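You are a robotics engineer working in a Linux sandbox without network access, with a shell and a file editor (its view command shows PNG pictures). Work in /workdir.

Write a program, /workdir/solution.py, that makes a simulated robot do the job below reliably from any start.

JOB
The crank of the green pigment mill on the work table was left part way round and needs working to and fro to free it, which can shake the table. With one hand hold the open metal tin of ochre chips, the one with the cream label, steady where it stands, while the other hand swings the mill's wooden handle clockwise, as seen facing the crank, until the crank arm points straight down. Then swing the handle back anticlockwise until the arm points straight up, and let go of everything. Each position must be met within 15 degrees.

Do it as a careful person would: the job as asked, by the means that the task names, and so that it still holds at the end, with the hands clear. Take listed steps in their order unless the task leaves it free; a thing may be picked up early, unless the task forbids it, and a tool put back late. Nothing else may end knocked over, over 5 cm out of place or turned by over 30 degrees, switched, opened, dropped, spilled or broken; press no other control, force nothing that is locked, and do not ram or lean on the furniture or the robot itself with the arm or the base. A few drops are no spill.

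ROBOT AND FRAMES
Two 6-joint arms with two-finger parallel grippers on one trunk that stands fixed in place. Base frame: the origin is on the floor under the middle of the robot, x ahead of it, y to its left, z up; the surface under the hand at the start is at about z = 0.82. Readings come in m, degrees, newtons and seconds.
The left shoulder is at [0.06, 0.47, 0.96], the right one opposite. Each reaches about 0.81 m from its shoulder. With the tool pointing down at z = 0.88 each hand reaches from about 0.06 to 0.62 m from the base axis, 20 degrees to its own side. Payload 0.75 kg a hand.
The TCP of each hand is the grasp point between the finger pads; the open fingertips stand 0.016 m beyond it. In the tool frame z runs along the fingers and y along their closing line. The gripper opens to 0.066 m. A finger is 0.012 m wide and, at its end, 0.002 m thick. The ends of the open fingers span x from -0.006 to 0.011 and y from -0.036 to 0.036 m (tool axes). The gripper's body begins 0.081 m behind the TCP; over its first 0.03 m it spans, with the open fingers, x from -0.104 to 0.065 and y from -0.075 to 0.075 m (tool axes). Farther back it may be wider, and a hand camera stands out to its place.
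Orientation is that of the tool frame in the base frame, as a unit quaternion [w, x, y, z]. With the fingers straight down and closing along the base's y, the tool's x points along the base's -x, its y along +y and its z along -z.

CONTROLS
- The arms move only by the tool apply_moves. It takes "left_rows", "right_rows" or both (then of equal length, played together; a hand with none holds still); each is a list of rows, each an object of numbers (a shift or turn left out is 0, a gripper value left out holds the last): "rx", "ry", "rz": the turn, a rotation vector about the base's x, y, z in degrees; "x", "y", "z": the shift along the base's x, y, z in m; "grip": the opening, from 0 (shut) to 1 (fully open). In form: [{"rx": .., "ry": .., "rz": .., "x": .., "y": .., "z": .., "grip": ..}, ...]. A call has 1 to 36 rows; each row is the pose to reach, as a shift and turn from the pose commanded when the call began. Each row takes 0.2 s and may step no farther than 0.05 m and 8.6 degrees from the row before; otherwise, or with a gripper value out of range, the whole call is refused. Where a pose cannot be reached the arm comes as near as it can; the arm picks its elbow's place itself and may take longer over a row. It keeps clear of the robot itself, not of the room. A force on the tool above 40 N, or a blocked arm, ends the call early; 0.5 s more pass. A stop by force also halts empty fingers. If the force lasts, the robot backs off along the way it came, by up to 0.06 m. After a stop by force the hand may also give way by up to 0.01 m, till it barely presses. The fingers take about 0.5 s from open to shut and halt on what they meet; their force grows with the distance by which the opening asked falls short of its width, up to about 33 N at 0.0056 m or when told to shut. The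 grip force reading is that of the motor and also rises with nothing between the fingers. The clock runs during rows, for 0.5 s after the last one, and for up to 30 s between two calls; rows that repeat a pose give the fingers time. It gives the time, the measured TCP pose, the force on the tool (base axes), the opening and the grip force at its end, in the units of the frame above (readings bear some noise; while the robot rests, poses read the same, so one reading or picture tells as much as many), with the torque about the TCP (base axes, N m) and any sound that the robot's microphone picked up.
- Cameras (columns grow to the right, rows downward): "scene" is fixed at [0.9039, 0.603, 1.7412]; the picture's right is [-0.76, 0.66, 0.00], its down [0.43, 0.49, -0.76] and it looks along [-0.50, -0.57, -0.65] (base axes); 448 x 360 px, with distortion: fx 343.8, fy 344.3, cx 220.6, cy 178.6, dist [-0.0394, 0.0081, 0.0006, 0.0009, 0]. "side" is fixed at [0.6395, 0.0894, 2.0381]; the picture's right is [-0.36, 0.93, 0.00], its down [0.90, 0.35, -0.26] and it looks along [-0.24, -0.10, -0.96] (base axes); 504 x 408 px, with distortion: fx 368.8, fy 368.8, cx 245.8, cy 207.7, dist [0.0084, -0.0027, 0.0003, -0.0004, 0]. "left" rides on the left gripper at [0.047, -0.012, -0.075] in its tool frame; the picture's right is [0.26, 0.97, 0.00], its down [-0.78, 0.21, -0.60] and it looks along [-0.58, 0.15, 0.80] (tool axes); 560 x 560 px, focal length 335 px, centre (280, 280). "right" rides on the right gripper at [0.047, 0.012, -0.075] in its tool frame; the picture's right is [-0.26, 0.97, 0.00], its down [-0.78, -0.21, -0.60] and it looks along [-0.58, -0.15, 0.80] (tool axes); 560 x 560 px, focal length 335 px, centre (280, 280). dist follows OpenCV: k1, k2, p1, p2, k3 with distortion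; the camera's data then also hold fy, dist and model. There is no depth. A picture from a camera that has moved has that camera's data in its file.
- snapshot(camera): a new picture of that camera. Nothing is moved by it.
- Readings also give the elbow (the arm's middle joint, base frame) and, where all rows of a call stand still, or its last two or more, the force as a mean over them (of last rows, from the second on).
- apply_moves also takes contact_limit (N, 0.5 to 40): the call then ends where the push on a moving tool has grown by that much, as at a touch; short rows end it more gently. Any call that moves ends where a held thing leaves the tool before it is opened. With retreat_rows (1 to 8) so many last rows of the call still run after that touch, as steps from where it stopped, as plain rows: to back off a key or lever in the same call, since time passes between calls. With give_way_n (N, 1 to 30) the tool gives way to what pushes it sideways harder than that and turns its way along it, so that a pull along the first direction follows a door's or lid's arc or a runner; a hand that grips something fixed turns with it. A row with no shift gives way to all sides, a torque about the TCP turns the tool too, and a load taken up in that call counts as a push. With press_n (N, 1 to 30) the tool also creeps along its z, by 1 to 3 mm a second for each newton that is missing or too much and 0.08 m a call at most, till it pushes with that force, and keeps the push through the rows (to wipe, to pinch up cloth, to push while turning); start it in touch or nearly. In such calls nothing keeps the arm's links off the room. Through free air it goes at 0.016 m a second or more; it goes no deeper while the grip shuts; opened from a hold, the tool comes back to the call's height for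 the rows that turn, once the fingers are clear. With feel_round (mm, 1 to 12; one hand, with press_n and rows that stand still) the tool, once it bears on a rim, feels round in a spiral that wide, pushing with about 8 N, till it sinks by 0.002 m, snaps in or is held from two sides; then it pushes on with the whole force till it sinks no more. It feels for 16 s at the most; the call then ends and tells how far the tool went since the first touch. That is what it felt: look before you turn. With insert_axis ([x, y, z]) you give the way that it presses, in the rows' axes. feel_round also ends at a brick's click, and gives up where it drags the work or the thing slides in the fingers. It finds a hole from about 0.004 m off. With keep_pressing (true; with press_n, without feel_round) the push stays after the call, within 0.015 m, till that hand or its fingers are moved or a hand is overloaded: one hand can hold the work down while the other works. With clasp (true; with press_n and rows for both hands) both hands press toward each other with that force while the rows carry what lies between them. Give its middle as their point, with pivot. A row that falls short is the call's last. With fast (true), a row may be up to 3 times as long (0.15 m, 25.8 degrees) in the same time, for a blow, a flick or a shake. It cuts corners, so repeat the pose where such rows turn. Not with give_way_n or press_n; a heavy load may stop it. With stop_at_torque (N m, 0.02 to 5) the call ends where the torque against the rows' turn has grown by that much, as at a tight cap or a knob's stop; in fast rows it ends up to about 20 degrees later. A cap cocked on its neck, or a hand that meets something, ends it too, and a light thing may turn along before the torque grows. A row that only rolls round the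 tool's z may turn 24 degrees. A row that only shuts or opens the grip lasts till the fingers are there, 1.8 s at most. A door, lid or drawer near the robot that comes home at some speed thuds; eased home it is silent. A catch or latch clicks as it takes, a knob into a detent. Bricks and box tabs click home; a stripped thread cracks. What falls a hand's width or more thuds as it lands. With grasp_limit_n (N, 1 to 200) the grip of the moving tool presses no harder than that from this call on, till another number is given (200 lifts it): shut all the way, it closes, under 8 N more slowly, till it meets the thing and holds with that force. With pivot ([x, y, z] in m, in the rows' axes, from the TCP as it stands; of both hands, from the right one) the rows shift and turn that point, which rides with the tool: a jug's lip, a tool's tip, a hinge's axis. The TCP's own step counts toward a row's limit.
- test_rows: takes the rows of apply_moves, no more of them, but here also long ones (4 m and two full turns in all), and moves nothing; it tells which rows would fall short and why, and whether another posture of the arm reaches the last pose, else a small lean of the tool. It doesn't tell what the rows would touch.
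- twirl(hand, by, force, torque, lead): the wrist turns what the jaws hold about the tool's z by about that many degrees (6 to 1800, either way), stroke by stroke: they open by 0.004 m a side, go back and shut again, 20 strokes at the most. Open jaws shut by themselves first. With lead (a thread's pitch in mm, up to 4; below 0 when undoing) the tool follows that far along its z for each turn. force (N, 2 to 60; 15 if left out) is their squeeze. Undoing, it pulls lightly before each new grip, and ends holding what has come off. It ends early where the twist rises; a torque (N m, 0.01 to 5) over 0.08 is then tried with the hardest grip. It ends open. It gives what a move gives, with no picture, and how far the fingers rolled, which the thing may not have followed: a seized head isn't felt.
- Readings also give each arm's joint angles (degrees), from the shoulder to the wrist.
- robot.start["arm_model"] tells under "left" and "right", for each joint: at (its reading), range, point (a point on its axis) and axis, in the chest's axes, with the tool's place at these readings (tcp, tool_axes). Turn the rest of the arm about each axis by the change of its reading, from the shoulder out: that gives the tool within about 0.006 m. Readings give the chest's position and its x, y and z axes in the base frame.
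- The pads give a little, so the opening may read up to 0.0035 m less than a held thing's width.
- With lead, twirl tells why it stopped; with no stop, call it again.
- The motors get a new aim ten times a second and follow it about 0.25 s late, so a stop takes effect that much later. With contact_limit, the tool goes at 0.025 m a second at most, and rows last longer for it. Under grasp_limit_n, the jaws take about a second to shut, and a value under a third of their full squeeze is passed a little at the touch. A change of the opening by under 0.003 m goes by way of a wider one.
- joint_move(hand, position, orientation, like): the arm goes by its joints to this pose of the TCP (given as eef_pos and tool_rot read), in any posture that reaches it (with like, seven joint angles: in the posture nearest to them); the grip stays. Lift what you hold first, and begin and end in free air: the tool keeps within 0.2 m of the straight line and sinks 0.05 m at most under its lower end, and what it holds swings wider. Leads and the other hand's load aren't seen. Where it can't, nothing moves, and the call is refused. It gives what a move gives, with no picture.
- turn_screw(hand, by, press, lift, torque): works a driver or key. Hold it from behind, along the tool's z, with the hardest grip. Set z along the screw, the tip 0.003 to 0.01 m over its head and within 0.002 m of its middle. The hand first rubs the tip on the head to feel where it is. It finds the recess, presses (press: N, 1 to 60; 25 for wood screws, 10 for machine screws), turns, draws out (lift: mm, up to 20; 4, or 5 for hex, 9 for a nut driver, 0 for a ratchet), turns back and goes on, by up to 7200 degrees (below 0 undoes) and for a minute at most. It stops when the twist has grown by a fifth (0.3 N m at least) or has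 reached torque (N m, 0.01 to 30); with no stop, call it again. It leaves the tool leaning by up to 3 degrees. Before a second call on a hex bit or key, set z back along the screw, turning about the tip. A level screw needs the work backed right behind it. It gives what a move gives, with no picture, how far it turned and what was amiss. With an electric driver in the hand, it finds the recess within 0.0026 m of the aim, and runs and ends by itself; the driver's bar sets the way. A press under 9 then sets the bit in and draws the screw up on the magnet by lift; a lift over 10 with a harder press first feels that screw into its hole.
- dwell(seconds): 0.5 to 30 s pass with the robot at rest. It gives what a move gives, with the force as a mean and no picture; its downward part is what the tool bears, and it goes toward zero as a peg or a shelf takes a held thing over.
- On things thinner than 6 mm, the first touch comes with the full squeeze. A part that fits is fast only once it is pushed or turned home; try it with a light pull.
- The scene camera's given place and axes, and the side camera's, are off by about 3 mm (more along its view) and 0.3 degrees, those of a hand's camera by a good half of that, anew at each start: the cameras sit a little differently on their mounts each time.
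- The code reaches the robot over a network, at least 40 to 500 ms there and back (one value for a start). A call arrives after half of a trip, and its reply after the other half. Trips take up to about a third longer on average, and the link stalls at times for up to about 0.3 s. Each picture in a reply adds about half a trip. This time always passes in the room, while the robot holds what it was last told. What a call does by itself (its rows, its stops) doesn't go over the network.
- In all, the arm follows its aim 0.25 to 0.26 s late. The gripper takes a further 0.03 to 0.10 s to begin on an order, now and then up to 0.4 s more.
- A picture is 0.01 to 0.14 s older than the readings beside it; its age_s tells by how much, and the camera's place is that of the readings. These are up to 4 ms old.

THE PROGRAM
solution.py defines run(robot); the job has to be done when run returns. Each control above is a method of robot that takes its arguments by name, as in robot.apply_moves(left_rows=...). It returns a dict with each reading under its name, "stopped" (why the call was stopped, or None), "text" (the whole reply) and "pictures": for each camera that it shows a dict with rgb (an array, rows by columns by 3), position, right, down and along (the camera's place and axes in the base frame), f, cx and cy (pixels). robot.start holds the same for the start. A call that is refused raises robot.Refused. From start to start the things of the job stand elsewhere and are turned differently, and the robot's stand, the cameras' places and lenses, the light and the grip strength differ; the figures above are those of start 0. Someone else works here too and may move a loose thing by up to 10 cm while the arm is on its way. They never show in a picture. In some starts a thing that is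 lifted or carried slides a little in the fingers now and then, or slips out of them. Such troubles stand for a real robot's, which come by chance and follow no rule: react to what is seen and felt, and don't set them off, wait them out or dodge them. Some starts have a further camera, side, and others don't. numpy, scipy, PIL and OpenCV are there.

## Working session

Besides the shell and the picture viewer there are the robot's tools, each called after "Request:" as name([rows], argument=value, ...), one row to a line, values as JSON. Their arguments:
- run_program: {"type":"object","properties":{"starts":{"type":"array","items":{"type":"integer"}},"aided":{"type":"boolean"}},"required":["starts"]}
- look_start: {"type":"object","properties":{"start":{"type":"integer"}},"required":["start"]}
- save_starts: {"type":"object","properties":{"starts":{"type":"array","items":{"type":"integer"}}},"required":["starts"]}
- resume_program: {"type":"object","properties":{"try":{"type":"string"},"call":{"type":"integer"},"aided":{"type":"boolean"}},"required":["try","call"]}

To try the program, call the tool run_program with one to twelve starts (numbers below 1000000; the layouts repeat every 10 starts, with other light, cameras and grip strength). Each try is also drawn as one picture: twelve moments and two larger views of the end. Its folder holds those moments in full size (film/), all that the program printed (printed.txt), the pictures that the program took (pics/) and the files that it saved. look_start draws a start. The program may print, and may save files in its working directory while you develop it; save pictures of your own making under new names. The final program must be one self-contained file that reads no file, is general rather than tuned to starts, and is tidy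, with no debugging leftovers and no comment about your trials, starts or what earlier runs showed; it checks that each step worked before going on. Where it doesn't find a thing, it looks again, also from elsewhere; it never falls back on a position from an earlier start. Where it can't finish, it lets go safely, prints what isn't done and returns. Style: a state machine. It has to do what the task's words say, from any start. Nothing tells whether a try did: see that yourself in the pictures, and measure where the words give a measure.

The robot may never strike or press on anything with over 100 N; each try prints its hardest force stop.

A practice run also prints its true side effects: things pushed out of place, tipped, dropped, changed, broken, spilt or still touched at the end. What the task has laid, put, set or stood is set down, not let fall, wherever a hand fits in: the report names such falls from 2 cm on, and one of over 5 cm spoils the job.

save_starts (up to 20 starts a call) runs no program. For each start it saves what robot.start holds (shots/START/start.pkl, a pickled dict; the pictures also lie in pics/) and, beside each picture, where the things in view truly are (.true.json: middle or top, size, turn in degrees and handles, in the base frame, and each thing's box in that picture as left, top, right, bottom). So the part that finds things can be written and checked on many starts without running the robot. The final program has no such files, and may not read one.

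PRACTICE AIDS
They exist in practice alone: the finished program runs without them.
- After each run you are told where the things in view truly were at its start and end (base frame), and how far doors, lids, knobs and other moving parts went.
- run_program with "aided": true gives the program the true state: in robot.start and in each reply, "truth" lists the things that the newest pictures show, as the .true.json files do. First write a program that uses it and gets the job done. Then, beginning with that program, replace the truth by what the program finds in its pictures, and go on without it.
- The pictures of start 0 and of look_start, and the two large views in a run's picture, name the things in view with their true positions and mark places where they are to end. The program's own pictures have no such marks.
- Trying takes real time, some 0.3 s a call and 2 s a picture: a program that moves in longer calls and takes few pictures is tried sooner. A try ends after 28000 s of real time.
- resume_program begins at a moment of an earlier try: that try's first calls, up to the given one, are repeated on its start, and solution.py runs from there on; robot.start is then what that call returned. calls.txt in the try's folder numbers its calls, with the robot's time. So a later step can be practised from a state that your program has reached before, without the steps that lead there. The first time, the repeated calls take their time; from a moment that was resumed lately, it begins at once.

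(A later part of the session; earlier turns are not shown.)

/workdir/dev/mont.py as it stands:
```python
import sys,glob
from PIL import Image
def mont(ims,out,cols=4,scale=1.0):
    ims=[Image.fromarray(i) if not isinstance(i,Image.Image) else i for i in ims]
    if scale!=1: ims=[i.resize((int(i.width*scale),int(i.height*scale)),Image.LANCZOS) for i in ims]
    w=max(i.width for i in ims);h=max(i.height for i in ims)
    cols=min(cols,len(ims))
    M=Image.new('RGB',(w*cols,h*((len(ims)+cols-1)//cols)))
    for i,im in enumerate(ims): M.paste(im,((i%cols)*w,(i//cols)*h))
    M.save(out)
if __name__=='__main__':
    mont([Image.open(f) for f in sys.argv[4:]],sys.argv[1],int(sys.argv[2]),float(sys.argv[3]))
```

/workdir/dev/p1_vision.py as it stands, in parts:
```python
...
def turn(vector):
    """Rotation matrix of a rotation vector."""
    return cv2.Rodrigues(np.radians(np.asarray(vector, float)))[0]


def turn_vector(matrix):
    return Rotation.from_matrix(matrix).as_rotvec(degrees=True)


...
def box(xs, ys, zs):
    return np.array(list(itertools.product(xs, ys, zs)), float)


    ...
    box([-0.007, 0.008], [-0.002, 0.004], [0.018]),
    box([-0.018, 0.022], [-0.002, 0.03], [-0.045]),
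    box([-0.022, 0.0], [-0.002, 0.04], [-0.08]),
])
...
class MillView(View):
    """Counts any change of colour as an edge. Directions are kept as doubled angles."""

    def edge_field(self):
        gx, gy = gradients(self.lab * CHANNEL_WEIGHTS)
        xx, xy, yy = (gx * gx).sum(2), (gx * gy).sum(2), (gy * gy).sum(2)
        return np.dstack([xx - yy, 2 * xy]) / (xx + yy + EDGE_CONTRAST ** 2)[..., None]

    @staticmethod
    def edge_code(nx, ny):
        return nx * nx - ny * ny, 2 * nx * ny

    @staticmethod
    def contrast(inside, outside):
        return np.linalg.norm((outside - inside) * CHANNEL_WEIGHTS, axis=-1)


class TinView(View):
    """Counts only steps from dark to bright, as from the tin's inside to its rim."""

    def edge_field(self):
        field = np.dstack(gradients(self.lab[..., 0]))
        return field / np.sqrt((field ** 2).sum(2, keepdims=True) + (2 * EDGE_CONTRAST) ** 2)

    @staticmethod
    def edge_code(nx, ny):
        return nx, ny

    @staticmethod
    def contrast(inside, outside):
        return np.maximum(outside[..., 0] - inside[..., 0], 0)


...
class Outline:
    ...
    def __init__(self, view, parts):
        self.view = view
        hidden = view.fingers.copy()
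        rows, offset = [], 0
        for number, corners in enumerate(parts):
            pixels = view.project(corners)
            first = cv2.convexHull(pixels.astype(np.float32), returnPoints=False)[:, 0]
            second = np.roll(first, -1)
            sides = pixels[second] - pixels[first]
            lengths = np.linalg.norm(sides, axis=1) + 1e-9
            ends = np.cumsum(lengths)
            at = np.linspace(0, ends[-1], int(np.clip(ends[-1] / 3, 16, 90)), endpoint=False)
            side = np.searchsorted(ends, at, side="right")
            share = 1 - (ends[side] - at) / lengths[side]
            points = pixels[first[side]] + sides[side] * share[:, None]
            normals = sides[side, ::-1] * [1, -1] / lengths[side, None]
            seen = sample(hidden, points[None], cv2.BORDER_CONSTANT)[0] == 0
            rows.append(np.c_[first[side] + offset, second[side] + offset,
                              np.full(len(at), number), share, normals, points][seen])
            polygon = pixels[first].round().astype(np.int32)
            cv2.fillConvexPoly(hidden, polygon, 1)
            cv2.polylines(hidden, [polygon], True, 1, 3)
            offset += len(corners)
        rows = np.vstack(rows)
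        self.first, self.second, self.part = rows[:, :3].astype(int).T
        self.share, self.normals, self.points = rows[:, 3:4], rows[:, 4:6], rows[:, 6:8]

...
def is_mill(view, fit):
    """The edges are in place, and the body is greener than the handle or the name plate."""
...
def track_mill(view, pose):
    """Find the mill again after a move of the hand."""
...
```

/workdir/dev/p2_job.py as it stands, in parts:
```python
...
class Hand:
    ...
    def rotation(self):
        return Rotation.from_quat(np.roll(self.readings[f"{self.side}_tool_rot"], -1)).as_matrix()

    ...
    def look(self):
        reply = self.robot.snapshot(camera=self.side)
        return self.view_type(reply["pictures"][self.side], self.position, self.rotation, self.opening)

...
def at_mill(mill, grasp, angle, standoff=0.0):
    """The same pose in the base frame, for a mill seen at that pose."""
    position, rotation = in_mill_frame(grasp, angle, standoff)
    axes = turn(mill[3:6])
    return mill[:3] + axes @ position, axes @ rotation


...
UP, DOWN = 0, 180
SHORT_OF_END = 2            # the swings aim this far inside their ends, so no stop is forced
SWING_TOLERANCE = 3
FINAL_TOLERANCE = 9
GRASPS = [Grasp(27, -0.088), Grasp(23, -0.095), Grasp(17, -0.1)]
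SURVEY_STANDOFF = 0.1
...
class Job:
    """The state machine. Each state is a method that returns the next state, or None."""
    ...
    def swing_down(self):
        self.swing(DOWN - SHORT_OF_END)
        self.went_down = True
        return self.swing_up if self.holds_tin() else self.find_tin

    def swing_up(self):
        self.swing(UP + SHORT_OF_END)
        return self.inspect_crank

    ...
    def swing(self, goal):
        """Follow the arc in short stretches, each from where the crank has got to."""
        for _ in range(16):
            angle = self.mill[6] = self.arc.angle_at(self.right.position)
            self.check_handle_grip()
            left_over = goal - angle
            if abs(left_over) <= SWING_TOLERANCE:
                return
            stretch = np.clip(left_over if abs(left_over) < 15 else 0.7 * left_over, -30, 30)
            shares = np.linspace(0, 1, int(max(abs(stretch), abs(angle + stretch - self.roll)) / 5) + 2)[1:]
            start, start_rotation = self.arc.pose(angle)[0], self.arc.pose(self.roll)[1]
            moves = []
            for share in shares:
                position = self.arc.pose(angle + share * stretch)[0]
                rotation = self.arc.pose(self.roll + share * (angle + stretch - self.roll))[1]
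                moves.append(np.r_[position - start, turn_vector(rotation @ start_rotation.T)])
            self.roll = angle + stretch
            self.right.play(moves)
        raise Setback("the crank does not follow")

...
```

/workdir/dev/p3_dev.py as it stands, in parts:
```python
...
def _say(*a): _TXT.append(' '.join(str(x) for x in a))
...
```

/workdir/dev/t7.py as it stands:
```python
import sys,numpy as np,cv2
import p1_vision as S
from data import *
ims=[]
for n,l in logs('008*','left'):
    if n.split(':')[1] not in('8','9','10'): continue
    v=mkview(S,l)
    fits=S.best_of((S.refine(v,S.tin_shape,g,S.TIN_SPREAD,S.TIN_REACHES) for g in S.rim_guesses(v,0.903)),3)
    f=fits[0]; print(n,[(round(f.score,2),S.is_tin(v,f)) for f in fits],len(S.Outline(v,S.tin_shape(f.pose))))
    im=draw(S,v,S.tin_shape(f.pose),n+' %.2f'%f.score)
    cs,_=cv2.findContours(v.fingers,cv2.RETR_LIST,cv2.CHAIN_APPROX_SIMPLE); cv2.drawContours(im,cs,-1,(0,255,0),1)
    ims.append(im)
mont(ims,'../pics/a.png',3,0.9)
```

View /workdir/pics/a.png

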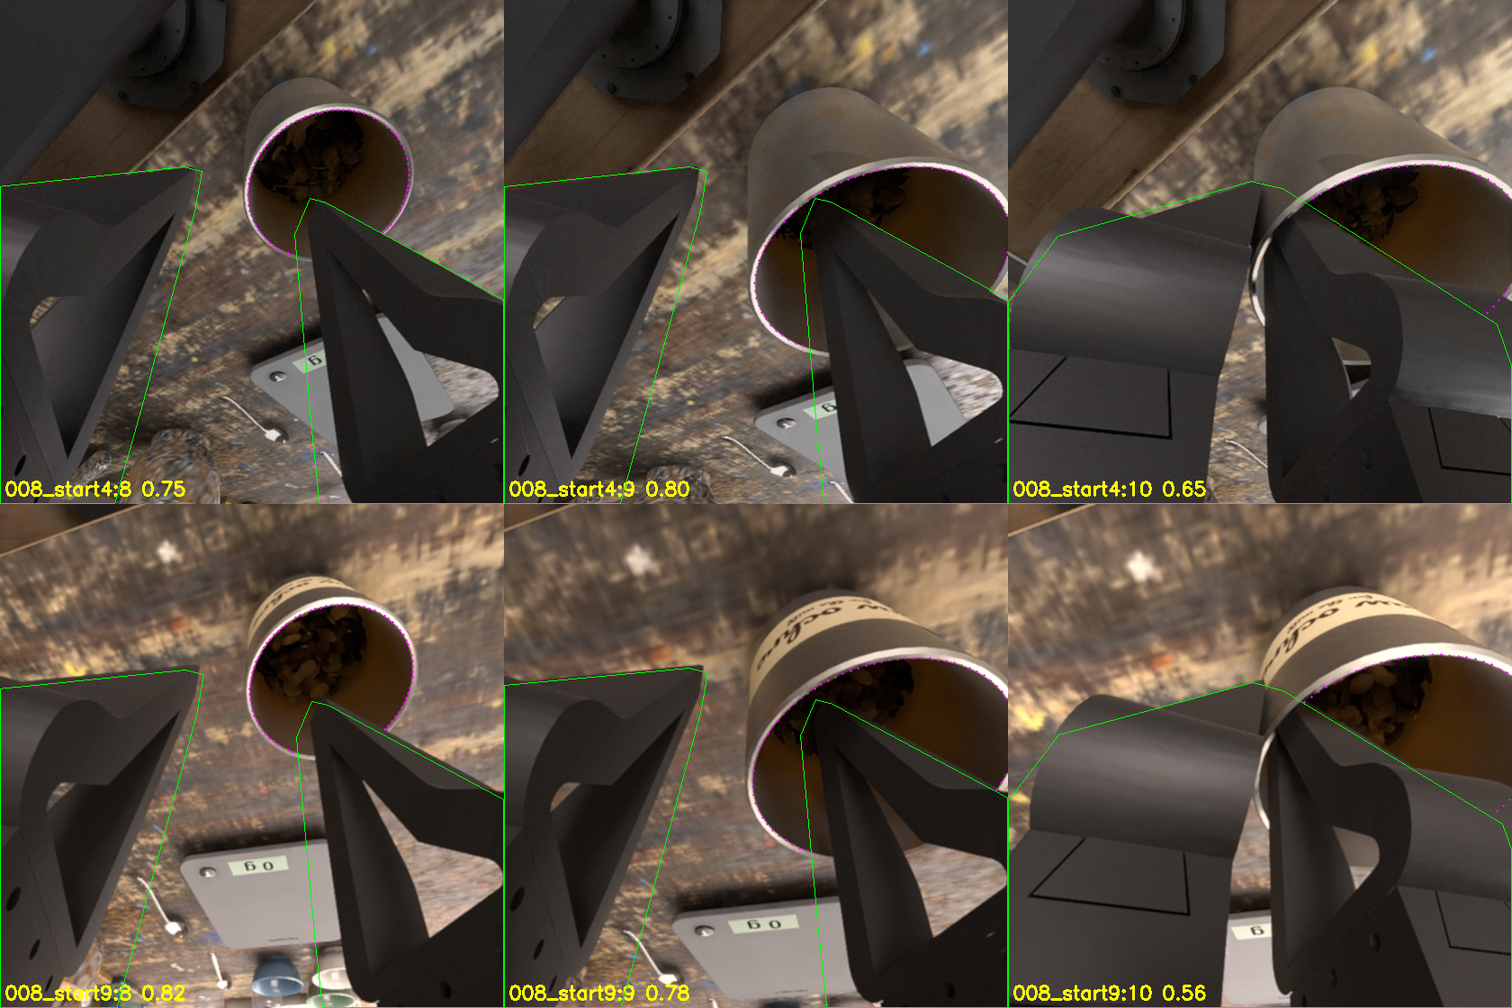

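```bash
cd /workdir; cut -c1-200 runs/008_start4/trace.txt | sed -n '52,110p'; cd dev; cat > t8.py <<'E'
import sys,numpy as np,cv2
import p1_vision as S
from data import *
from PIL import Image
import glob
fs=sorted(glob.glob('../runs/008_start9/pics/*right.png'))
print(len(fs),fs[-14:])
E
python t8.py; cat ../runs/008_start9/calls.txt | cut -c1-100 | tail -30; ls ../runs/008_start9/film
```

```text
STATE grip_handle Grasp(slant=27, depth=-0.088)
   r t 45.3 p [0.6988, -0.42, 1.053] F [-19.7, -4.0, 2.9] M [-0.08, -0.36, -0.16] op 0.066 0.0 q [  14   39    0   86 -143   65   16] 
     true crank 45.0
     mill #15 True 0.72 [0.6 0.7 0.6 0.9 0.7 0.8 0.6] [ 791. -367.  995.] [-1.7 -1.1 -2.  45. ]
   r t 48.5 p [0.6999, -0.4212, 1.0529] F [-15.6, -3.4, 4.6] M [0.29, 0.58, 0.1] op 0.0221 32.8 q [  14   39    0   86 -143   65   16] 
STATE swing_down
     angle 45.5 off [ 0.3 -1.6  1.4] [44.8]
   r t 50.6 p [0.7002, -0.4441, 1.013] F [-9.1, -0.5, -0.4] M [-0.1, -0.45, -0.16] op 0.022 32.8 q [  15   39    0   85 -127   59   34] 
     angle 78.5 off [-0.8 -2.2  0.5] [77.7]
   r t 52.7 p [0.7009, -0.4399, 0.9596] F [-6.8, 0.6, -0.6] M [-0.19, -0.3, -0.27] op 0.0214 33.3 q [  15   39    0   85 -112   48   51] 
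     angle 117.5 off [-2.6 -3.3 -1.4] [116.6]
   r t 55.2 p [0.7021, -0.4111, 0.9232] F [-0.5, 3.1, -1.6] M [-0.41, -0.05, -0.1] op 0.0208 33.0 q [ 14  37   0  84 -94  30  70] 
     angle 150.0 off [-3.6 -3.5 -6.4] [149.1]
   r t 56.9 p [0.7033, -0.3882, 0.9118] F [11.5, 5.5, -2.5] M [-0.39, -0.07, -0.16] op 0.0202 33.0 q [ 13  37   0  85 -91  18  85] 
     angle 167.0 off [-3.3 -1.8 -9.3] [166.5]
   r t 58.2 p [0.7033, -0.3772, 0.9101] F [15.4, 4.1, -5.1] M [-0.27, 0.07, -0.3] op 0.02 32.8 q [ 13  36   0  85 -91  14  94] 
     angle 174.5 off [-3.7 -0.9 -9.4] [174.1]
   r t 59.1 p [0.7033, -0.377, 0.9102] F [7.7, -1.9, -4.2] M [0.14, 0.02, 0.49] op 0.02 32.6 q [ 13  36   0  85 -91  14  94] 
     angle 174.5 off [-3.7 -0.7 -9.3] [174.3]
   r t 60.0 p [0.7029, -0.3768, 0.9103] F [2.1, -5.9, -3.1] M [0.17, 0.15, 0.58] op 0.02 33.0 q [ 13  36   0  85 -90  15  93] 
     angle 174.5 off [-4.1 -0.5 -9.2] [174.3]
   r t 60.9 p [0.7024, -0.3766, 0.9104] F [-3.5, -9.7, -1.6] M [0.07, 0.19, 0.58] op 0.02 32.7 q [ 13  36   0  85 -89  15  93] 
     angle 175.0 off [-4.6 -0.9 -9. ] [174.3]
     true tin [0.283, 0.185, 0.863] 102.0 1 [0.82, 0.907]
     tin #16 0.66 [281.7 188.4 907.8] [ 0.  -0.5]
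STATE swing_up
     angle 175.0 off [-4.6 -0.9 -9. ] [174.3]
   r t 63.5 p [0.7006, -0.4184, 0.9277] F [-14.5, -12.7, -0.2] M [0.38, 0.07, 0.13] op 0.02 33.2 q [ 14  37   0  84 -93  32  68] 
     angle 144.0 off [-4.8 -4.1 -6.3] [142.8]
   r t 65.7 p [0.7, -0.4449, 0.9649] F [-11.7, -9.7, -0.6] M [0.23, 0.36, 0.27] op 0.0199 33.7 q [  15   38    0   83 -105   46   51] 
     angle 112.5 off [-3.2 -5.6 -2.3] [111.1]
   r t 67.8 p [0.7, -0.4486, 1.0124] F [-9.1, -4.4, 0.8] M [0.18, 0.42, 0.27] op 0.0199 33.1 q [  15   38    0   83 -119   57   34] 
     angle 79.5 off [-1.  -6.3  1.3] [78.3]
   r t 69.8 p [0.7005, -0.4222, 1.0591] F [-9.1, -2.9, 2.6] M [0.07, 0.57, 0.14] op 0.0196 33.4 q [  15   39    0   84 -137   64   15] 
     angle 43.0 off [ 0.9 -5.2  5.3] [41.3]
   r t 72.1 p [0.7009, -0.3747, 1.0812] F [-1.7, 1.0, 4.1] M [0.13, 0.25, -0.18] op 0.0194 33.3 q [  14   39    0   85 -158   67   -5] 
     angle 8.0 off [ 1.2 -0.9  7.3] [6.0]
   r t 73.4 p [0.701, -0.3629, 1.0831] F [13.4, 4.2, 4.6] M [0.43, -0.14, -0.23] op 0.0194 32.8 q [  13   39    0   86 -166   66  -11] 
     angle 0.0 off [ 1.1 -0.   8.4] [-1.8]
STATE inspect_crank
   r t 74.9 p [0.7015, -0.3644, 1.0799] F [2.3, 0.8, 4.3] M [-0.03, -0.2, -0.01] op 0.0655 0.2 q [  13   39    0   86 -166   66  -12] 
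   r t 76.5 p [0.6382, -0.3627, 1.0585] F [17.7, 4.0, -7.0] M [-0.11, 0.44, 0.12] op 0.0655 0.1 q [  15   32    0  105 -165   75  -12] 
   r t 77.8 p [0.6024, -0.3588, 1.1165] F [14.9, 4.6, -7.2] M [0.02, -0.38, -0.05] op 0.0655 0.1 q [  17   21    0  111 -164   73  -15] 
     true crank -1.9
     mill #17 True 0.73 [0.8 0.7 0.5 0.9 0.7 0.8 0.8] [ 791. -371. 1001.] [-1.4 -2.  -1.7 -1.6]
STATE finish
   l t 80.7 p [0.2588, 0.1671, 0.8886] F [-1.8, 2.2, -0.4] M [-0.09, -0.02, 0.02] op 0.0406 0.0 q [ 58  10   0 112  -2  58   8] 
   l t 82.5 p [0.2572, 0.1699, 0.9635] F [0.4, 0.3, -9.2] M [-0.28, -0.3, 0.0] op 0.0406 0.0 q [ 58   4   0 104  -2  74   8] 
   r t 83.8 p [0.5436, -0.3581, 1.1504] F [13.6, 5.2, -6.0] M [0.0, -0.41, -0.06] op 0.0655 0.0 q [  20    8    0  122 -161   73  -18] 
   l t 85.3 p [0.2604, 0.1651, 1.0819] F [-2.7, 3.3, -10.7] M [-0.35, -0.24, 0.01] op 0.0406 0.1 q [58  2  0 83 -2 97  6] 
13 ['../runs/008_start9/pics/000_right.png', '../runs/008_start9/pics/002_right.png', '../runs/008_start9/pics/005_right.png', '../runs/008_start9/pics/007_right.png', '../runs/008_start9/pics/010_right.png', '../runs/008_start9/pics/012_right.png', '../runs/008_start9/pics/015_right.png', '../runs/008_start9/pics/032_right.png', '../runs/008_start9/pics/035_right.png', '../runs/008_start9/pics/037_right.png', '../runs/008_start9/pics/041_right.png', '../runs/008_start9/pics/043_right.png', '../runs/008_start9/pics/069_right.png']
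30 46.6 s snapshot
31 47.8 s snapshot
32 50.4 s apply_moves
33 50.8 s snapshot
34 52.8 s apply_moves
35 53.1 s snapshot
36 55.9 s apply_moves
37 58.2 s apply_moves
38 60.5 s apply_moves
39 62.8 s apply_moves
40 64.9 s apply_moves
41 66.3 s apply_moves
42 66.7 s snapshot
43 67.6 s snapshot
44 70.5 s apply_moves
45 72.8 s apply_moves
46 75.2 s apply_moves
47 77.6 s apply_moves
48 80.0 s apply_moves
49 82.4 s apply_moves
50 84.3 s apply_moves
51 85.6 s apply_moves
52 87.3 s apply_moves
53 89.1 s apply_moves
54 90.4 s apply_moves
55 90.7 s snapshot
56 93.8 s apply_moves
57 95.8 s apply_moves
58 97.3 s apply_moves
59 98.9 s apply_moves
00_0s.png
01_7s.png
02_21s.png
03_27s.png
04_39s.png
05_44s.png
06_56s.png
07_63s.png
08_78s.png
09_84s.png
10_96s.png
11_99s.png
```

```bash
cd /workdir/dev; python - <<'E'
import re
s=open('p1_vision.py').read()
s=s.replace('''    """Counts any change of colour as an edge. Directions are kept as doubled angles."""
''','''    """Counts any change of colour as an edge. Directions are kept as doubled angles."""

    POINTS_PER_PART = 90
''')
s=s.replace('''as from the tin's inside to its rim."""
''','''as from the tin's inside to its rim."""

    POINTS_PER_PART = 270
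''')
s=s.replace("16, 90)), endpoint","16, view.POINTS_PER_PART)), endpoint")
s=s.replace("box([-0.018, 0.022], [-0.002, 0.03], [-0.045]),","box([-0.018, 0.022], [-0.002, 0.03], [-0.045]),\n    box([-0.022, 0.0], [-0.002, 0.036], [-0.05]),")
open('p1_vision.py','w').write(s)
s=open('p2_job.py').read()
s=s.replace('''SHORT_OF_END = 2            # the swings aim this far inside their ends, so no stop is forced
''','').replace('DOWN - SHORT_OF_END','DOWN').replace('UP + SHORT_OF_END','UP')
s=s.replace('''            moves = []
''','''            drift = self.right.position - start
            moves = []
''').replace("np.r_[position - start, turn_vector","np.r_[position - start - share * DRIFT_GAIN * drift, turn_vector")
s=s.replace("SWING_TOLERANCE = 3\n","SWING_TOLERANCE = 3\nDRIFT_GAIN = 0.8\n")
open('p2_job.py','w').write(s)
E
cat > p4_exp.py <<'E'

_chk=Job.check_handle_grip
def _c(self):
    _chk(self)
    v=self.right.look(); fit=track_mill(v,self.mill); ok=is_mill(v,fit)
    m=fit.pose; ax=turn(m[3:6])
    p,r=at_mill(m,self.grasp,m[6]); cf=ax@turn(m[6]*X)
    _say('     SEEN',ok,'off(axial,tang,radial)',((self.right.position-p)@cf*1000).round(1),'rot',(turn_vector(self.right.rotation@r.T)@cf).round(1))
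Job.check_handle_grip=_c
E
cat p1_vision.py p2_job.py p3_dev.py p4_exp.py > ../solution.py; export OMP_NUM_THREADS=1; python t7.py
```

```text
008_start4:8 [(np.float64(0.8), np.True_), (np.float64(0.8), np.True_), (np.float64(0.79), np.True_)] 145
008_start4:9 [(np.float64(0.88), np.True_), (np.float64(0.88), np.True_), (np.float64(0.88), np.True_)] 170
008_start4:10 [(np.float64(0.76), np.True_), (np.float64(0.76), np.True_), (np.float64(0.75), np.True_)] 97
008_start9:8 [(np.float64(0.88), np.True_), (np.float64(0.88), np.True_), (np.float64(0.87), np.True_)] 149
008_start9:9 [(np.float64(0.87), np.True_), (np.float64(0.87), np.True_), (np.float64(0.87), np.True_)] 164
008_start9:10 [(np.float64(0.62), np.True_), (np.float64(0.55), False), (np.float64(0.48), False)] 88
```

View /workdir/pics/a.png

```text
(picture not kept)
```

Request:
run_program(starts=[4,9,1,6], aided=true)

```text
start 4: the program ran to its end; ended at 141 s after 99 calls; force stops 1, the hardest at 40 N; side effects: none; picture: runs/009_start4/film.png
truly, at the start (base frame, m): ochre tin middle [0.285, 0.183, 0.862], turned 98.0 degrees; mill crank middle [0.726, -0.4, 1.032], turned to 45.0 degrees (shut 0.0, open 360.0); pestle middle [0.507, -0.38, 0.839], turned -78.0 degrees; mortar middle [0.547, -0.2, 0.865], turned -90.0 degrees; pigment jar middle [0.56, 0.463, 0.843], turned 85.0 degrees; pigment jar middle [0.551, 0.548, 0.843], turned -35.0 degrees; pigment jar middle [0.594, 0.51, 0.843], turned -70.0 degrees
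truly, at the end (base frame, m): ochre tin middle [0.283, 0.185, 0.862], turned 102.0 degrees; mill crank middle [0.726, -0.355, 1.049], turned to -4.6 degrees (shut 0.0, open 360.0); pestle middle [0.507, -0.38, 0.839], turned -78.0 degrees; mortar middle [0.547, -0.2, 0.865], turned -90.0 degrees; kitchen scale tare button middle [0.473, 0.03, 0.839], slid to -0.0 (shut 0.0, open 0.002); kitchen scale middle [0.562, 0.08, 0.829], turned -93.0 degrees; teaspoon middle [0.557, -0.065, 0.827], turned 2.0 degrees
truly, parts that move: mill crank turns from 0 (shut) to 360 (open) degrees: 45 at the start, -4.6 to 179.2 on the way, -4.6 at the end; kitchen scale tare button slides from 0 (shut) to 2 (open) mm: -0 at the start, -0 to -0 on the way, -0 at the end; paper drawer slides from 0 (shut) to 360 (open) mm: 0 at the start, 0 to 0 on the way, 0 at the end
swing_up: the right hand was stopped: stopped in row 7 (right hand): the force on the tool passed its limit at 40 N (the readings are from after the stop); the commanded pose is now the measured one
grip_handle: the handle is not between the fingers
Done.

start 9: the program ran to its end; ended at 203 s after 138 calls; force stops 0; side effects: none; picture: runs/009_start9/film.png
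truly, at the start (base frame, m): ochre tin middle [0.368, 0.271, 0.862], turned -91.0 degrees; mill crank middle [0.776, -0.25, 1.032], turned to 45.0 degrees (shut 0.0, open 360.0)
truly, at the end (base frame, m): ochre tin middle [0.356, 0.282, 0.862], turned -66.0 degrees; mill crank middle [0.776, -0.209, 0.935], turned to 181.2 degrees (shut 0.0, open 360.0); pestle middle [0.61, -0.276, 0.839], turned -78.0 degrees; mortar middle [0.644, -0.096, 0.865], turned -103.0 degrees; teaspoon middle [0.66, 0.039, 0.827], turned 2.0 degrees; kitchen scale tare button middle [0.576, 0.134, 0.839], slid to -0.0 (shut 0.0, open 0.002); teaspoon middle [0.88, 0.044, 0.827], turned -6.0 degrees; kitchen scale middle [0.665, 0.184, 0.829], turned -93.0 degrees; jar lid middle [1.0, -0.016, 0.865], turned -50.0 degrees; empty jar middle [1.0, -0.016, 0.843], turned -50.0 degrees
truly, parts that move: mill crank turns from 0 (shut) to 360 (open) degrees: 45 at the start, 45 to 181.2 on the way, 181.2 at the end; kitchen scale tare button slides from 0 (shut) to 2 (open) mm: -0 at the start, -0 to -0 on the way, -0 at the end; paper drawer slides from 0 (shut) to 360 (open) mm: 0 at the start, 0 to 0 on the way, 0 at the end
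pinch_tin: the fingers missed the tin's wall
pinch_tin: the tin's wall is not between the fingers
Giving up at find_tin.
Not done: swinging the crank back up.

start 1: the program ran to its end; ended at 144 s after 98 calls; force stops 1, the hardest at 40 N; side effects: none; picture: runs/009_start1/film.png
truly, at the start (base frame, m): ochre tin middle [0.442, 0.419, 0.862], turned -6.0 degrees; mill crank middle [0.726, -0.3, 1.032], turned to 45.0 degrees (shut 0.0, open 360.0); pigment jar middle [0.56, 0.563, 0.843], turned 85.0 degrees; pestle middle [0.56, -0.138, 0.839], turned -78.0 degrees
truly, at the end (base frame, m): ochre tin middle [0.442, 0.416, 0.862], turned -6.0 degrees; mill crank middle [0.726, -0.262, 1.049], turned to 1.7 degrees (shut 0.0, open 360.0); kitchen scale tare button middle [0.526, 0.271, 0.839], slid to -0.0 (shut 0.0, open 0.002); kitchen scale middle [0.615, 0.322, 0.829], turned -93.0 degrees; pigment jar middle [0.598, 0.521, 0.843], turned 170.0 degrees; pigment jar middle [0.56, 0.563, 0.843], turned 85.0 degrees; pestle middle [0.56, -0.138, 0.839], turned -78.0 degrees; pigment jar middle [0.638, 0.482, 0.843], turned -50.0 degrees; pigment jar middle [0.63, 0.567, 0.843], turned -110.0 degrees; pigment jar middle [0.671, 0.528, 0.843], turned -70.0 degrees; pigment jar middle [0.594, 0.61, 0.843], turned -70.0 degrees; pigment jar middle [0.702, 0.481, 0.843], turned 10.0 degrees; pigment jar middle [0.551, 0.648, 0.843], turned -35.0 degrees; teaspoon middle [0.61, 0.177, 0.827], turned 2.0 degrees; pigment jar middle [0.685, 0.583, 0.843], turned -150.0 degrees; pigment jar middle [0.647, 0.628, 0.843], turned -80.0 degrees
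truly, parts that move: mill crank turns from 0 (shut) to 360 (open) degrees: 45 at the start, 1.7 to 179.1 on the way, 1.7 at the end; kitchen scale tare button slides from 0 (shut) to 2 (open) mm: -0 at the start, -0 to -0 on the way, -0 at the end
swing_up: the right hand was stopped: stopped in row 7 (right hand): the force on the tool passed its limit at 40 N (the readings are from after the stop); the commanded pose is now the measured one
Done.

start 6: the program ran to its end; ended at 128 s after 100 calls; force stops 0; side effects: none; picture: runs/009_start6/film.png
truly, at the start (base frame, m): ochre tin middle [0.397, 0.154, 0.862], turned 173.0 degrees; mill crank middle [0.776, -0.25, 1.032], turned to 45.0 degrees (shut 0.0, open 360.0); pestle middle [0.516, -0.23, 0.839], turned -78.0 degrees; mortar middle [0.556, -0.05, 0.865], turned -90.0 degrees
truly, at the end (base frame, m): ochre tin middle [0.383, 0.152, 0.862], turned -173.0 degrees; mill crank middle [0.776, -0.25, 1.032], turned to 45.0 degrees (shut 0.0, open 360.0); kitchen scale tare button middle [0.482, 0.18, 0.839], slid to -0.0 (shut 0.0, open 0.002); pestle middle [0.516, -0.23, 0.839], turned -78.0 degrees; mortar middle [0.556, -0.05, 0.865], turned -90.0 degrees; kitchen scale middle [0.571, 0.23, 0.829], turned -93.0 degrees; teaspoon middle [0.566, 0.085, 0.827], turned 2.0 degrees
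truly, parts that move: mill crank turns from 0 (shut) to 360 (open) degrees: 45 at the start, 45 to 45 on the way, 45 at the end; kitchen scale tare button slides from 0 (shut) to 2 (open) mm: -0 at the start, -0 to -0 on the way, -0 at the end; paper drawer slides from 0 (shut) to 360 (open) mm: 0 at the start, 0 to 0 on the way, 0 at the end
pinch_tin: the tin's wall is not between the fingers
pinch_tin: the fingers missed the tin's wall
pinch_tin: the fingers missed the tin's wall
pinch_tin: the tin's wall is not between the fingers
pinch_tin: the fingers missed the tin's wall
Giving up at find_tin.
Not done: swinging the crank down; swinging the crank back up.
```

```bash
cd /workdir; cut -c1-190 runs/009_start4/trace.txt | grep -v "true crank" | sed -n '/STATE grip_handle/,$p' | head -150
```

```text
STATE grip_handle Grasp(slant=27, depth=-0.088)
   r t 47.7 p [0.6986, -0.4201, 1.0524] F [-18.5, -3.2, 3.9] M [-0.06, -0.36, -0.18] op 0.066 0.0 q [  14   39    0   87 -144   66   16] 
     mill #15 True 0.73 [0.6 0.7 0.7 0.9 0.7 0.8 0.6] [ 791. -367.  996.] [-1.7 -1.2 -1.9 44.9]
   r t 50.6 p [0.6999, -0.4216, 1.0524] F [-20.4, -3.8, 3.3] M [-0.16, -0.22, 0.17] op 0.0222 33.2 q [  14   39    0   86 -143   66   15] 
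     mill #16 True 0.71 [0.6 0.7 0.8 0.7 0.8 0.8 0. ] [ 791. -367.  995.] [-1.7 -0.9 -2.  45.4]
     SEEN True off(axial,tang,radial) [ 0.1 -1.2  2.4] rot [-0.6 -0.6  0.2]
STATE swing_down
     angle 46.0 off [ 0.1 -1.7  1.4] [45.2]
     mill #17 True 0.70 [0.6 0.7 0.8 0.7 0.7 0.8 0. ] [ 791. -367.  995.] [-1.6 -1.  -1.9 45.1]
     SEEN True off(axial,tang,radial) [-0.  -1.2  2.4] rot [-0.5 -0.6  0.1]
   r t 54.4 p [0.7001, -0.4446, 1.0109] F [-12.8, -2.9, -0.3] M [-0.07, -0.45, -0.15] op 0.0221 32.7 q [  15   39    0   85 -127   59   34] 
     angle 80.0 off [-1.2 -2.3  0.5] [79.4]
     mill #18 True 0.68 [0.7 0.8 0.7 0.  0.1 0.9 0. ] [ 791. -367.  994.] [-2.1 -1.4 -1.8 77.9]
     SEEN True off(axial,tang,radial) [ 0.2 -0.8  3. ] rot [-2.3 -0.9 -1.1]
   r t 57.4 p [0.701, -0.4378, 0.9556] F [-12.1, -1.5, -0.4] M [-0.2, -0.19, -0.27] op 0.0215 33.2 q [  15   39    0   84 -110   48   52] 
     angle 120.5 off [-3.1 -3.  -1.6] [119.5]
     mill #19 True 0.63 [0.8 0.6 0.7 0.  0.1 0.8 0. ] [ 791. -366.  993.] [ -0.2   1.3  -1.  119.1]
     SEEN True off(axial,tang,radial) [0.3 1.5 3.3] rot [-12.   -2.2   0.2]
   r t 60.8 p [0.7028, -0.4019, 0.918] F [-9.8, 3.0, -0.1] M [-0.36, -0.06, -0.07] op 0.0206 33.2 q [ 15  38   0  83 -92  29  71] 
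     angle 157.0 off [-3.7 -2.5 -6.8] [156.6]
     mill #20 False 0.57 [0.8 0.6 0.5 0.  0.1 0.  0.7] [ 791. -365.  993.] [ -2.8  -0.2  -1.2 156.4]
     mill #20 False 0.36 [0.6 0.2 0.  0.1 0.1 0.  0.6] [ 795. -363.  986.] [ -1.6  -2.3  -3.2 180.2]
     SEEN False off(axial,tang,radial) [ -4.9  42.1 -14.3] rot [-31.9  -5.3  -3.3]
   r t 64.1 p [0.7044, -0.3772, 0.9089] F [-5.3, 5.4, -3.4] M [-0.22, 0.05, -0.15] op 0.0202 33.1 q [ 13  37   0  83 -83  17  81] 
     angle 174.5 off [ -3.   -0.6 -10. ] [174.4]
     mill #21 False 0.57 [0.7 0.  0.3 0.5 0.3 0.4 0.8] [ 791. -364.  993.] [ -2.   -0.4  -3.  169.3]
     mill #21 True 0.63 [0.7 0.3 0.6 0.7 0.4 0.6 0.8] [ 791. -366.  993.] [-2.30e+00 -1.00e-01 -1.30e+00  1.74e+02]
     SEEN True off(axial,tang,radial) [1.2 0.4 5. ] rot [-1.9 -4.5 -1.2]
   r t 66.8 p [0.7042, -0.3701, 0.9076] F [-15.6, 0.5, -5.2] M [-0.45, -0.02, -0.06] op 0.02 32.8 q [ 13  37   0  83 -75  14  78] 
     angle 179.5 off [ -3.3  -0.3 -10.9] [179.1]
     mill #22 True 0.63 [0.7 0.  0.6 0.7 0.4 0.7 0.8] [ 791. -367.  992.] [-2.300e+00  1.000e-01 -1.200e+00  1.789e+02]
     SEEN True off(axial,tang,radial) [1.3 0.  4.9] rot [-0.5 -5.3 -0.9]
     true tin [0.282, 0.185, 0.864] 102.0 2 [0.819, 0.908]
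     tin #23 0.77 [281.3 188.  908.3] [ 0.3 -1. ]
STATE swing_up
     angle 179.5 off [ -3.3  -0.3 -10.9] [179.1]
     mill #24 True 0.65 [0.7 0.  0.7 0.7 0.4 0.8 0.8] [ 791. -367.  992.] [-2.400e+00  1.000e-01 -1.100e+00  1.793e+02]
     SEEN True off(axial,tang,radial) [1.2 0.6 5. ] rot [-0.8 -5.3 -0.7]
   r t 71.0 p [0.7038, -0.4062, 0.918] F [-0.3, 1.4, 1.0] M [-0.32, 0.07, -0.17] op 0.02 32.9 q [ 13  37   0  82 -80  25  64] 
STATE inspect_crank
   r t 72.4 p [0.7042, -0.4051, 0.9179] F [4.5, 1.3, 0.2] M [0.1, 0.04, 0.08] op 0.066 0.1 q [ 13  37   0  82 -80  24  64] 
   r t 74.1 p [0.6376, -0.4024, 0.9055] F [18.0, 2.9, -6.3] M [0.32, 0.14, 0.27] op 0.066 0.0 q [ 15  28   0 100 -97  26  85] 
   r t 75.5 p [0.6064, -0.3648, 0.9551] F [15.7, 4.6, -6.2] M [-0.07, -0.2, -0.33] op 0.066 0.0 q [  18   18    0  110 -117   22  126] 
     mill #25 False 0.52 [0.2 0.4 0.2 0.5 0.6 0.8 0.8] [ 794. -369. 1001.] [ -2.4  -1.   -0.7 188.1]
     mill #25 True 0.73 [0.8 0.8 0.6 0.8 0.6 0.8 0.8] [ 793. -369. 1001.] [ -2.4  -1.3  -0.7 153.3]
STATE line_up_with_handle
   r t 79.2 p [0.6053, -0.4016, 0.9673] F [16.6, 4.5, -4.6] M [0.26, 0.22, 0.27] op 0.066 0.0 q [  17   17    0  111 -113   30   97] 
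     mill #26 True 0.72 [0.9 0.8 0.6 0.8 0.6 0.9 0.8] [ 793. -369.  998.] [ -2.5  -0.8  -0.9 153.7]
   r t 81.5 p [0.6322, -0.4069, 0.9392] F [-14.5, -3.8, 3.2] M [0.24, 0.31, 0.21] op 0.066 0.0 q [  16   25    0  106 -117   31  101] 
     mill #27 True 0.72 [0.8 0.  0.6 0.8 0.7 0.8 0.8] [ 793. -367.  999.] [ -2.5  -0.8  -0.9 153.7]
   r t 83.0 p [0.6379, -0.4063, 0.9275] F [-14.9, -4.7, 5.1] M [0.26, 0.34, 0.25] op 0.066 0.0 q [  16   27    0  104 -117   32  102] 
     mill #28 True 0.71 [0.7 0.7 0.6 0.7 0.7 0.8 0.8] [ 793. -366.  999.] [ -2.5  -0.8  -0.8 153.7]
     true tin [0.282, 0.185, 0.864] 102.0 2 [0.819, 0.908]
     tin #29 0.78 [281.  187.8 908.5] [ 0.2 -0.8]
STATE grip_handle Grasp(slant=27, depth=-0.088)
   r t 86.5 p [0.7051, -0.4017, 0.9256] F [-18.1, -3.4, 3.3] M [-0.18, -0.19, -0.31] op 0.066 0.0 q [  14   37    0   86 -105   27   87] 
     mill #30 False 0.60 [0.7 0.7 0.6 0.6 0.4 0.6 0.8] [ 791. -367.  996.] [ -2.7  -0.2  -1.  154.1]
     mill #30 False 0.60 [0.7 0.7 0.6 0.6 0.4 0.6 0.8] [ 791. -367.  996.] [ -2.7  -0.2  -0.9 154.1]
STATE inspect_crank
   r t 89.6 p [0.7061, -0.4015, 0.9255] F [-15.0, -3.1, 3.0] M [-0.15, -0.11, -0.22] op 0.066 0.1 q [  14   37    0   85 -104   27   87] 
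   r t 91.2 p [0.6409, -0.4012, 0.9098] F [17.2, 3.9, -6.7] M [0.28, 0.3, 0.28] op 0.066 0.0 q [  16   29    0  103 -116   32  102] 
   r t 92.5 p [0.6069, -0.4026, 0.9705] F [15.1, 5.2, -5.8] M [-0.22, -0.23, -0.23] op 0.066 0.2 q [  17   18    0  110 -109   31   94] 
     mill #31 True 0.71 [0.8 0.8 0.6 0.8 0.6 0.8 0.7] [ 793. -370.  997.] [ -2.5  -0.7  -0.9 153.7]
STATE line_up_with_handle
   r t 94.3 p [0.6041, -0.4027, 0.9668] F [14.5, 5.4, -4.7] M [-0.27, -0.2, -0.27] op 0.066 0.1 q [  17   17    0  111 -110   31   95] 
     mill #32 True 0.73 [0.9 0.8 0.6 0.8 0.6 0.9 0.8] [ 793. -369.  998.] [ -2.5  -0.7  -0.9 153.6]
   r t 96.4 p [0.6316, -0.4057, 0.9367] F [-15.3, -4.3, 3.3] M [0.09, 0.06, -0.01] op 0.066 0.0 q [  16   25    0  106 -117   31  102] 
     mill #33 True 0.72 [0.8 0.  0.6 0.7 0.7 0.8 0.8] [ 793. -367.  999.] [ -2.5  -0.8  -0.8 153.7]
   r t 98.3 p [0.6379, -0.4042, 0.9257] F [-14.3, -3.5, 4.3] M [0.22, 0.31, 0.23] op 0.066 0.1 q [  16   27    0  104 -118   31  103] 
     mill #34 True 0.71 [0.8 0.7 0.6 0.7 0.6 0.8 0.8] [ 793. -366.  999.] [ -2.5  -0.8  -0.8 153.6]
     true tin [0.283, 0.185, 0.864] 102.0 2 [0.819, 0.908]
     tin #35 0.78 [281.1 187.7 908.6] [ 0.1 -0.8]
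STATE grip_handle Grasp(slant=27, depth=-0.088)
   r t 101.8 p [0.7055, -0.4034, 0.9255] F [-17.5, -3.3, 4.3] M [-0.26, -0.2, -0.27] op 0.066 0.0 q [  14   37    0   86 -105   27   87] 
     mill #36 True 0.63 [0.8 0.7 0.6 0.6 0.4 0.6 0.8] [ 791. -367.  996.] [ -2.7  -0.3  -1.  154. ]
   r t 104.9 p [0.7072, -0.4035, 0.9256] F [-16.7, -3.0, 2.8] M [-0.1, -0.08, 0.01] op 0.0226 32.9 q [  14   37    0   85 -105   27   87] 
     mill #37 False 0.60 [0.6 0.8 0.6 0.  0.3 0.  0.7] [ 791. -366.  995.] [ -2.   -0.5  -2.  151.2]
     mill #37 False 0.59 [0.6 0.8 0.6 0.  0.3 0.  0.7] [ 791. -366.  995.] [ -2.   -0.5  -2.  151.1]
     SEEN False off(axial,tang,radial) [ 4.5 -0.3 -0.6] rot [ 1.8  1.  -0.5]
STATE swing_up
     angle 154.0 off [ 4.7 -0.1  0.5] [153.2]
     mill #38 False 0.57 [0.6 0.8 0.6 0.  0.3 0.  0.7] [ 792. -366.  995.] [ -1.9  -0.5  -2.  151.3]
     mill #38 False 0.58 [0.6 0.8 0.6 0.  0.3 0.  0.7] [ 792. -366.  995.] [ -1.9  -0.5  -2.  151.4]
     SEEN False off(axial,tang,radial) [ 4.3 -0.1 -0.6] rot [ 1.5  1.  -0.4]
   r t 110.6 p [0.7051, -0.4324, 0.9527] F [16.9, -0.8, 2.3] M [0.26, 0.16, 0.3] op 0.0226 33.3 q [  14   38    0   86 -111   40   65] 
     angle 123.5 off [4.6 0.8 0.4] [123.7]
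     mill #39 False 0.58 [0.7 0.8 0.5 0.  0.4 0.7 0.6] [ 790. -366.  995.] [ -2.2  -0.8  -1.7 122.3]
     mill #39 False 0.59 [0.7 0.8 0.5 0.  0.4 0.7 0.6] [ 790. -366.  995.] [ -2.2  -0.8  -1.8 122.1]
     SEEN False off(axial,tang,radial) [ 4.2 -0.7  0.4] rot [ 1.1  1.1 -0.8]
   r t 114.8 p [0.7021, -0.4444, 0.9905] F [30.9, 0.2, 1.7] M [0.34, 0.26, 0.22] op 0.0227 33.2 q [  14   38    0   87 -123   51   47] 
     angle 94.0 off [3.7 0.  0.5] [94.8]
     mill #40 True 0.65 [0.8 0.7 0.6 0.  0.3 0.8 0. ] [ 790. -366.  995.] [-1.7 -0.6 -1.7 93.9]
     SEEN True off(axial,tang,radial) [ 2.6 -0.3  0.9] rot [-1.4  1.9 -0.5]
   r t 117.8 p [0.6981, -0.4391, 1.0231] F [30.7, 0.7, 0.0] M [0.28, 0.36, 0.2] op 0.0227 33.3 q [  14   38    0   88 -136   59   29] 
     angle 69.5 off [ 1.2 -0.7  0.3] [70.7]
     mill #41 True 0.69 [0.7 0.7 0.6 0.1 0.8 0.8 0. ] [ 790. -367.  995.] [-2.8 -0.5 -1.9 71.5]
     SEEN True off(axial,tang,radial) [-1.1 -0.8  0.8] rot [-7.   2.4 -1. ]
   r t 120.8 p [0.6976, -0.4238, 1.0489] F [34.5, -0.9, -2.4] M [0.41, 0.28, 0.12] op 0.0226 32.9 q [  13   38    0   89 -146   64   12] 
     angle 48.0 off [ 1.6 -1.5  1.3] [48.7]
     mill #42 True 0.71 [0.7 0.7 0.6 0.9 0.8 0.8 0. ] [ 790. -367.  996.] [-1.6 -1.2 -1.7 48.5]
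     SEEN True off(axial,tang,radial) [-1.4 -0.7  1.3] rot [-8.8  2.3 -1.8]
   r t 123.9 p [0.6978, -0.399, 1.0675] F [23.3, -4.4, -4.2] M [-0.07, -0.33, -0.06] op 0.0226 32.9 q [  13   37    0   89 -155   64   -4] 
     angle 26.0 off [ 2.1 -1.2  2.1] [26.0]
     mill #43 True 0.71 [0.7 0.7 0.6 0.9 0.7 0.8 0. ] [ 791. -367.  997.] [-1.5 -1.6 -1.9 26. ]
     SEEN True off(axial,tang,radial) [-1.6 -1.2  0.8] rot [-8.8  2.9 -2.6]
   r t 126.5 p [0.6962, -0.3746, 1.0748] F [14.2, -6.6, -3.9] M [-0.08, -0.48, -0.17] op 0.0227 32.5 q [  14   37    0   89 -159   64  -13] 
     angle 8.0 off [ 0.3 -0.4  2.3] [7.2]
     mill #44 True 0.70 [0.8 0.6 0.5 0.9 0.7 0.7 0.8] [ 790. -367.  998.] [-1.5 -1.8 -1.8  7.2]
     SEEN True off(axial,tang,radial) [-2.8 -2.2  0.6] rot [-0.4  3.6 -2.3]
   r t 128.5 p [0.6963, -0.3596, 1.0758] F [23.7, -2.2, -2.4] M [-0.12, -0.42, -0.12] op 0.0227 32.6 q [  14   37    0   89 -163   63  -18] 
     angle -2.5 off [0.1 0.3 2.7] [-3.6]
     mill #45 True 0.70 [0.8 0.8 0.5 0.9 0.6 0.7 0.7] [ 790. -368.  998.] [-1.4 -1.9 -1.6 -3.8]
     SEEN True off(axial,tang,radial) [-3.1 -2.   0.8] rot [ 3.   4.  -1.5]
STATE inspect_crank
   r t 130.7 p [0.6922, -0.3384, 1.0761] F [10.8, 2.3, -4.1] M [-0.08, -0.08, 0.03] op 0.066 0.1 q [  16   36    0   89 -164   63  -17] 
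   r t 132.5 p [0.6271, -0.3354, 1.0718] F [16.9, 4.7, -6.6] M [-0.08, 0.44, 0.18] op 0.066 0.0 q [  19   28    0  106 -162   71  -17] 
   r t 133.5 p [0.6018, -0.3542, 1.1189] F [14.9, 5.5, -6.6] M [0.14, -0.36, -0.11] op 0.066 0.0 q [  17   19    0  112 -165   70  -18] 
     mill #46 True 0.73 [0.8 0.6 0.5 0.9 0.7 0.8 0.8] [ 791. -371. 1001.] [-1.3 -2.1 -1.6 -4.6]
STATE finish
   l t 136.1 p [0.2579, 0.1666, 0.8887] F [-1.0, 0.8, -0.7] M [-0.05, -0.01, -0.04] op 0.0406 0.0 q [ 58   9   0 112  -3  58   9] 
   l t 137.9 p [0.2585, 0.1668, 0.9669] F [-1.0, 1.2, -9.9] M [-0.3, -0.3, -0.03] op 0.0406 0.1 q [ 58   4   0 103  -3  75   8] 
   r t 139.2 p [0.5436, -0.3555, 1.1536] F [14.0, 4.2, -5.2] M [0.01, -0.39, -0.02] op 0.066 0.0 q [  20    7    0  123 -163   70  -21] 
   l t 140.6 p [0.2606, 0.1636, 1.0803] F [-3.2, 2.7, -9.2] M [-0.25, -0.24, 0.02] op 0.0406 0.0 q [58  2  0 83 -3 96  7] 
```

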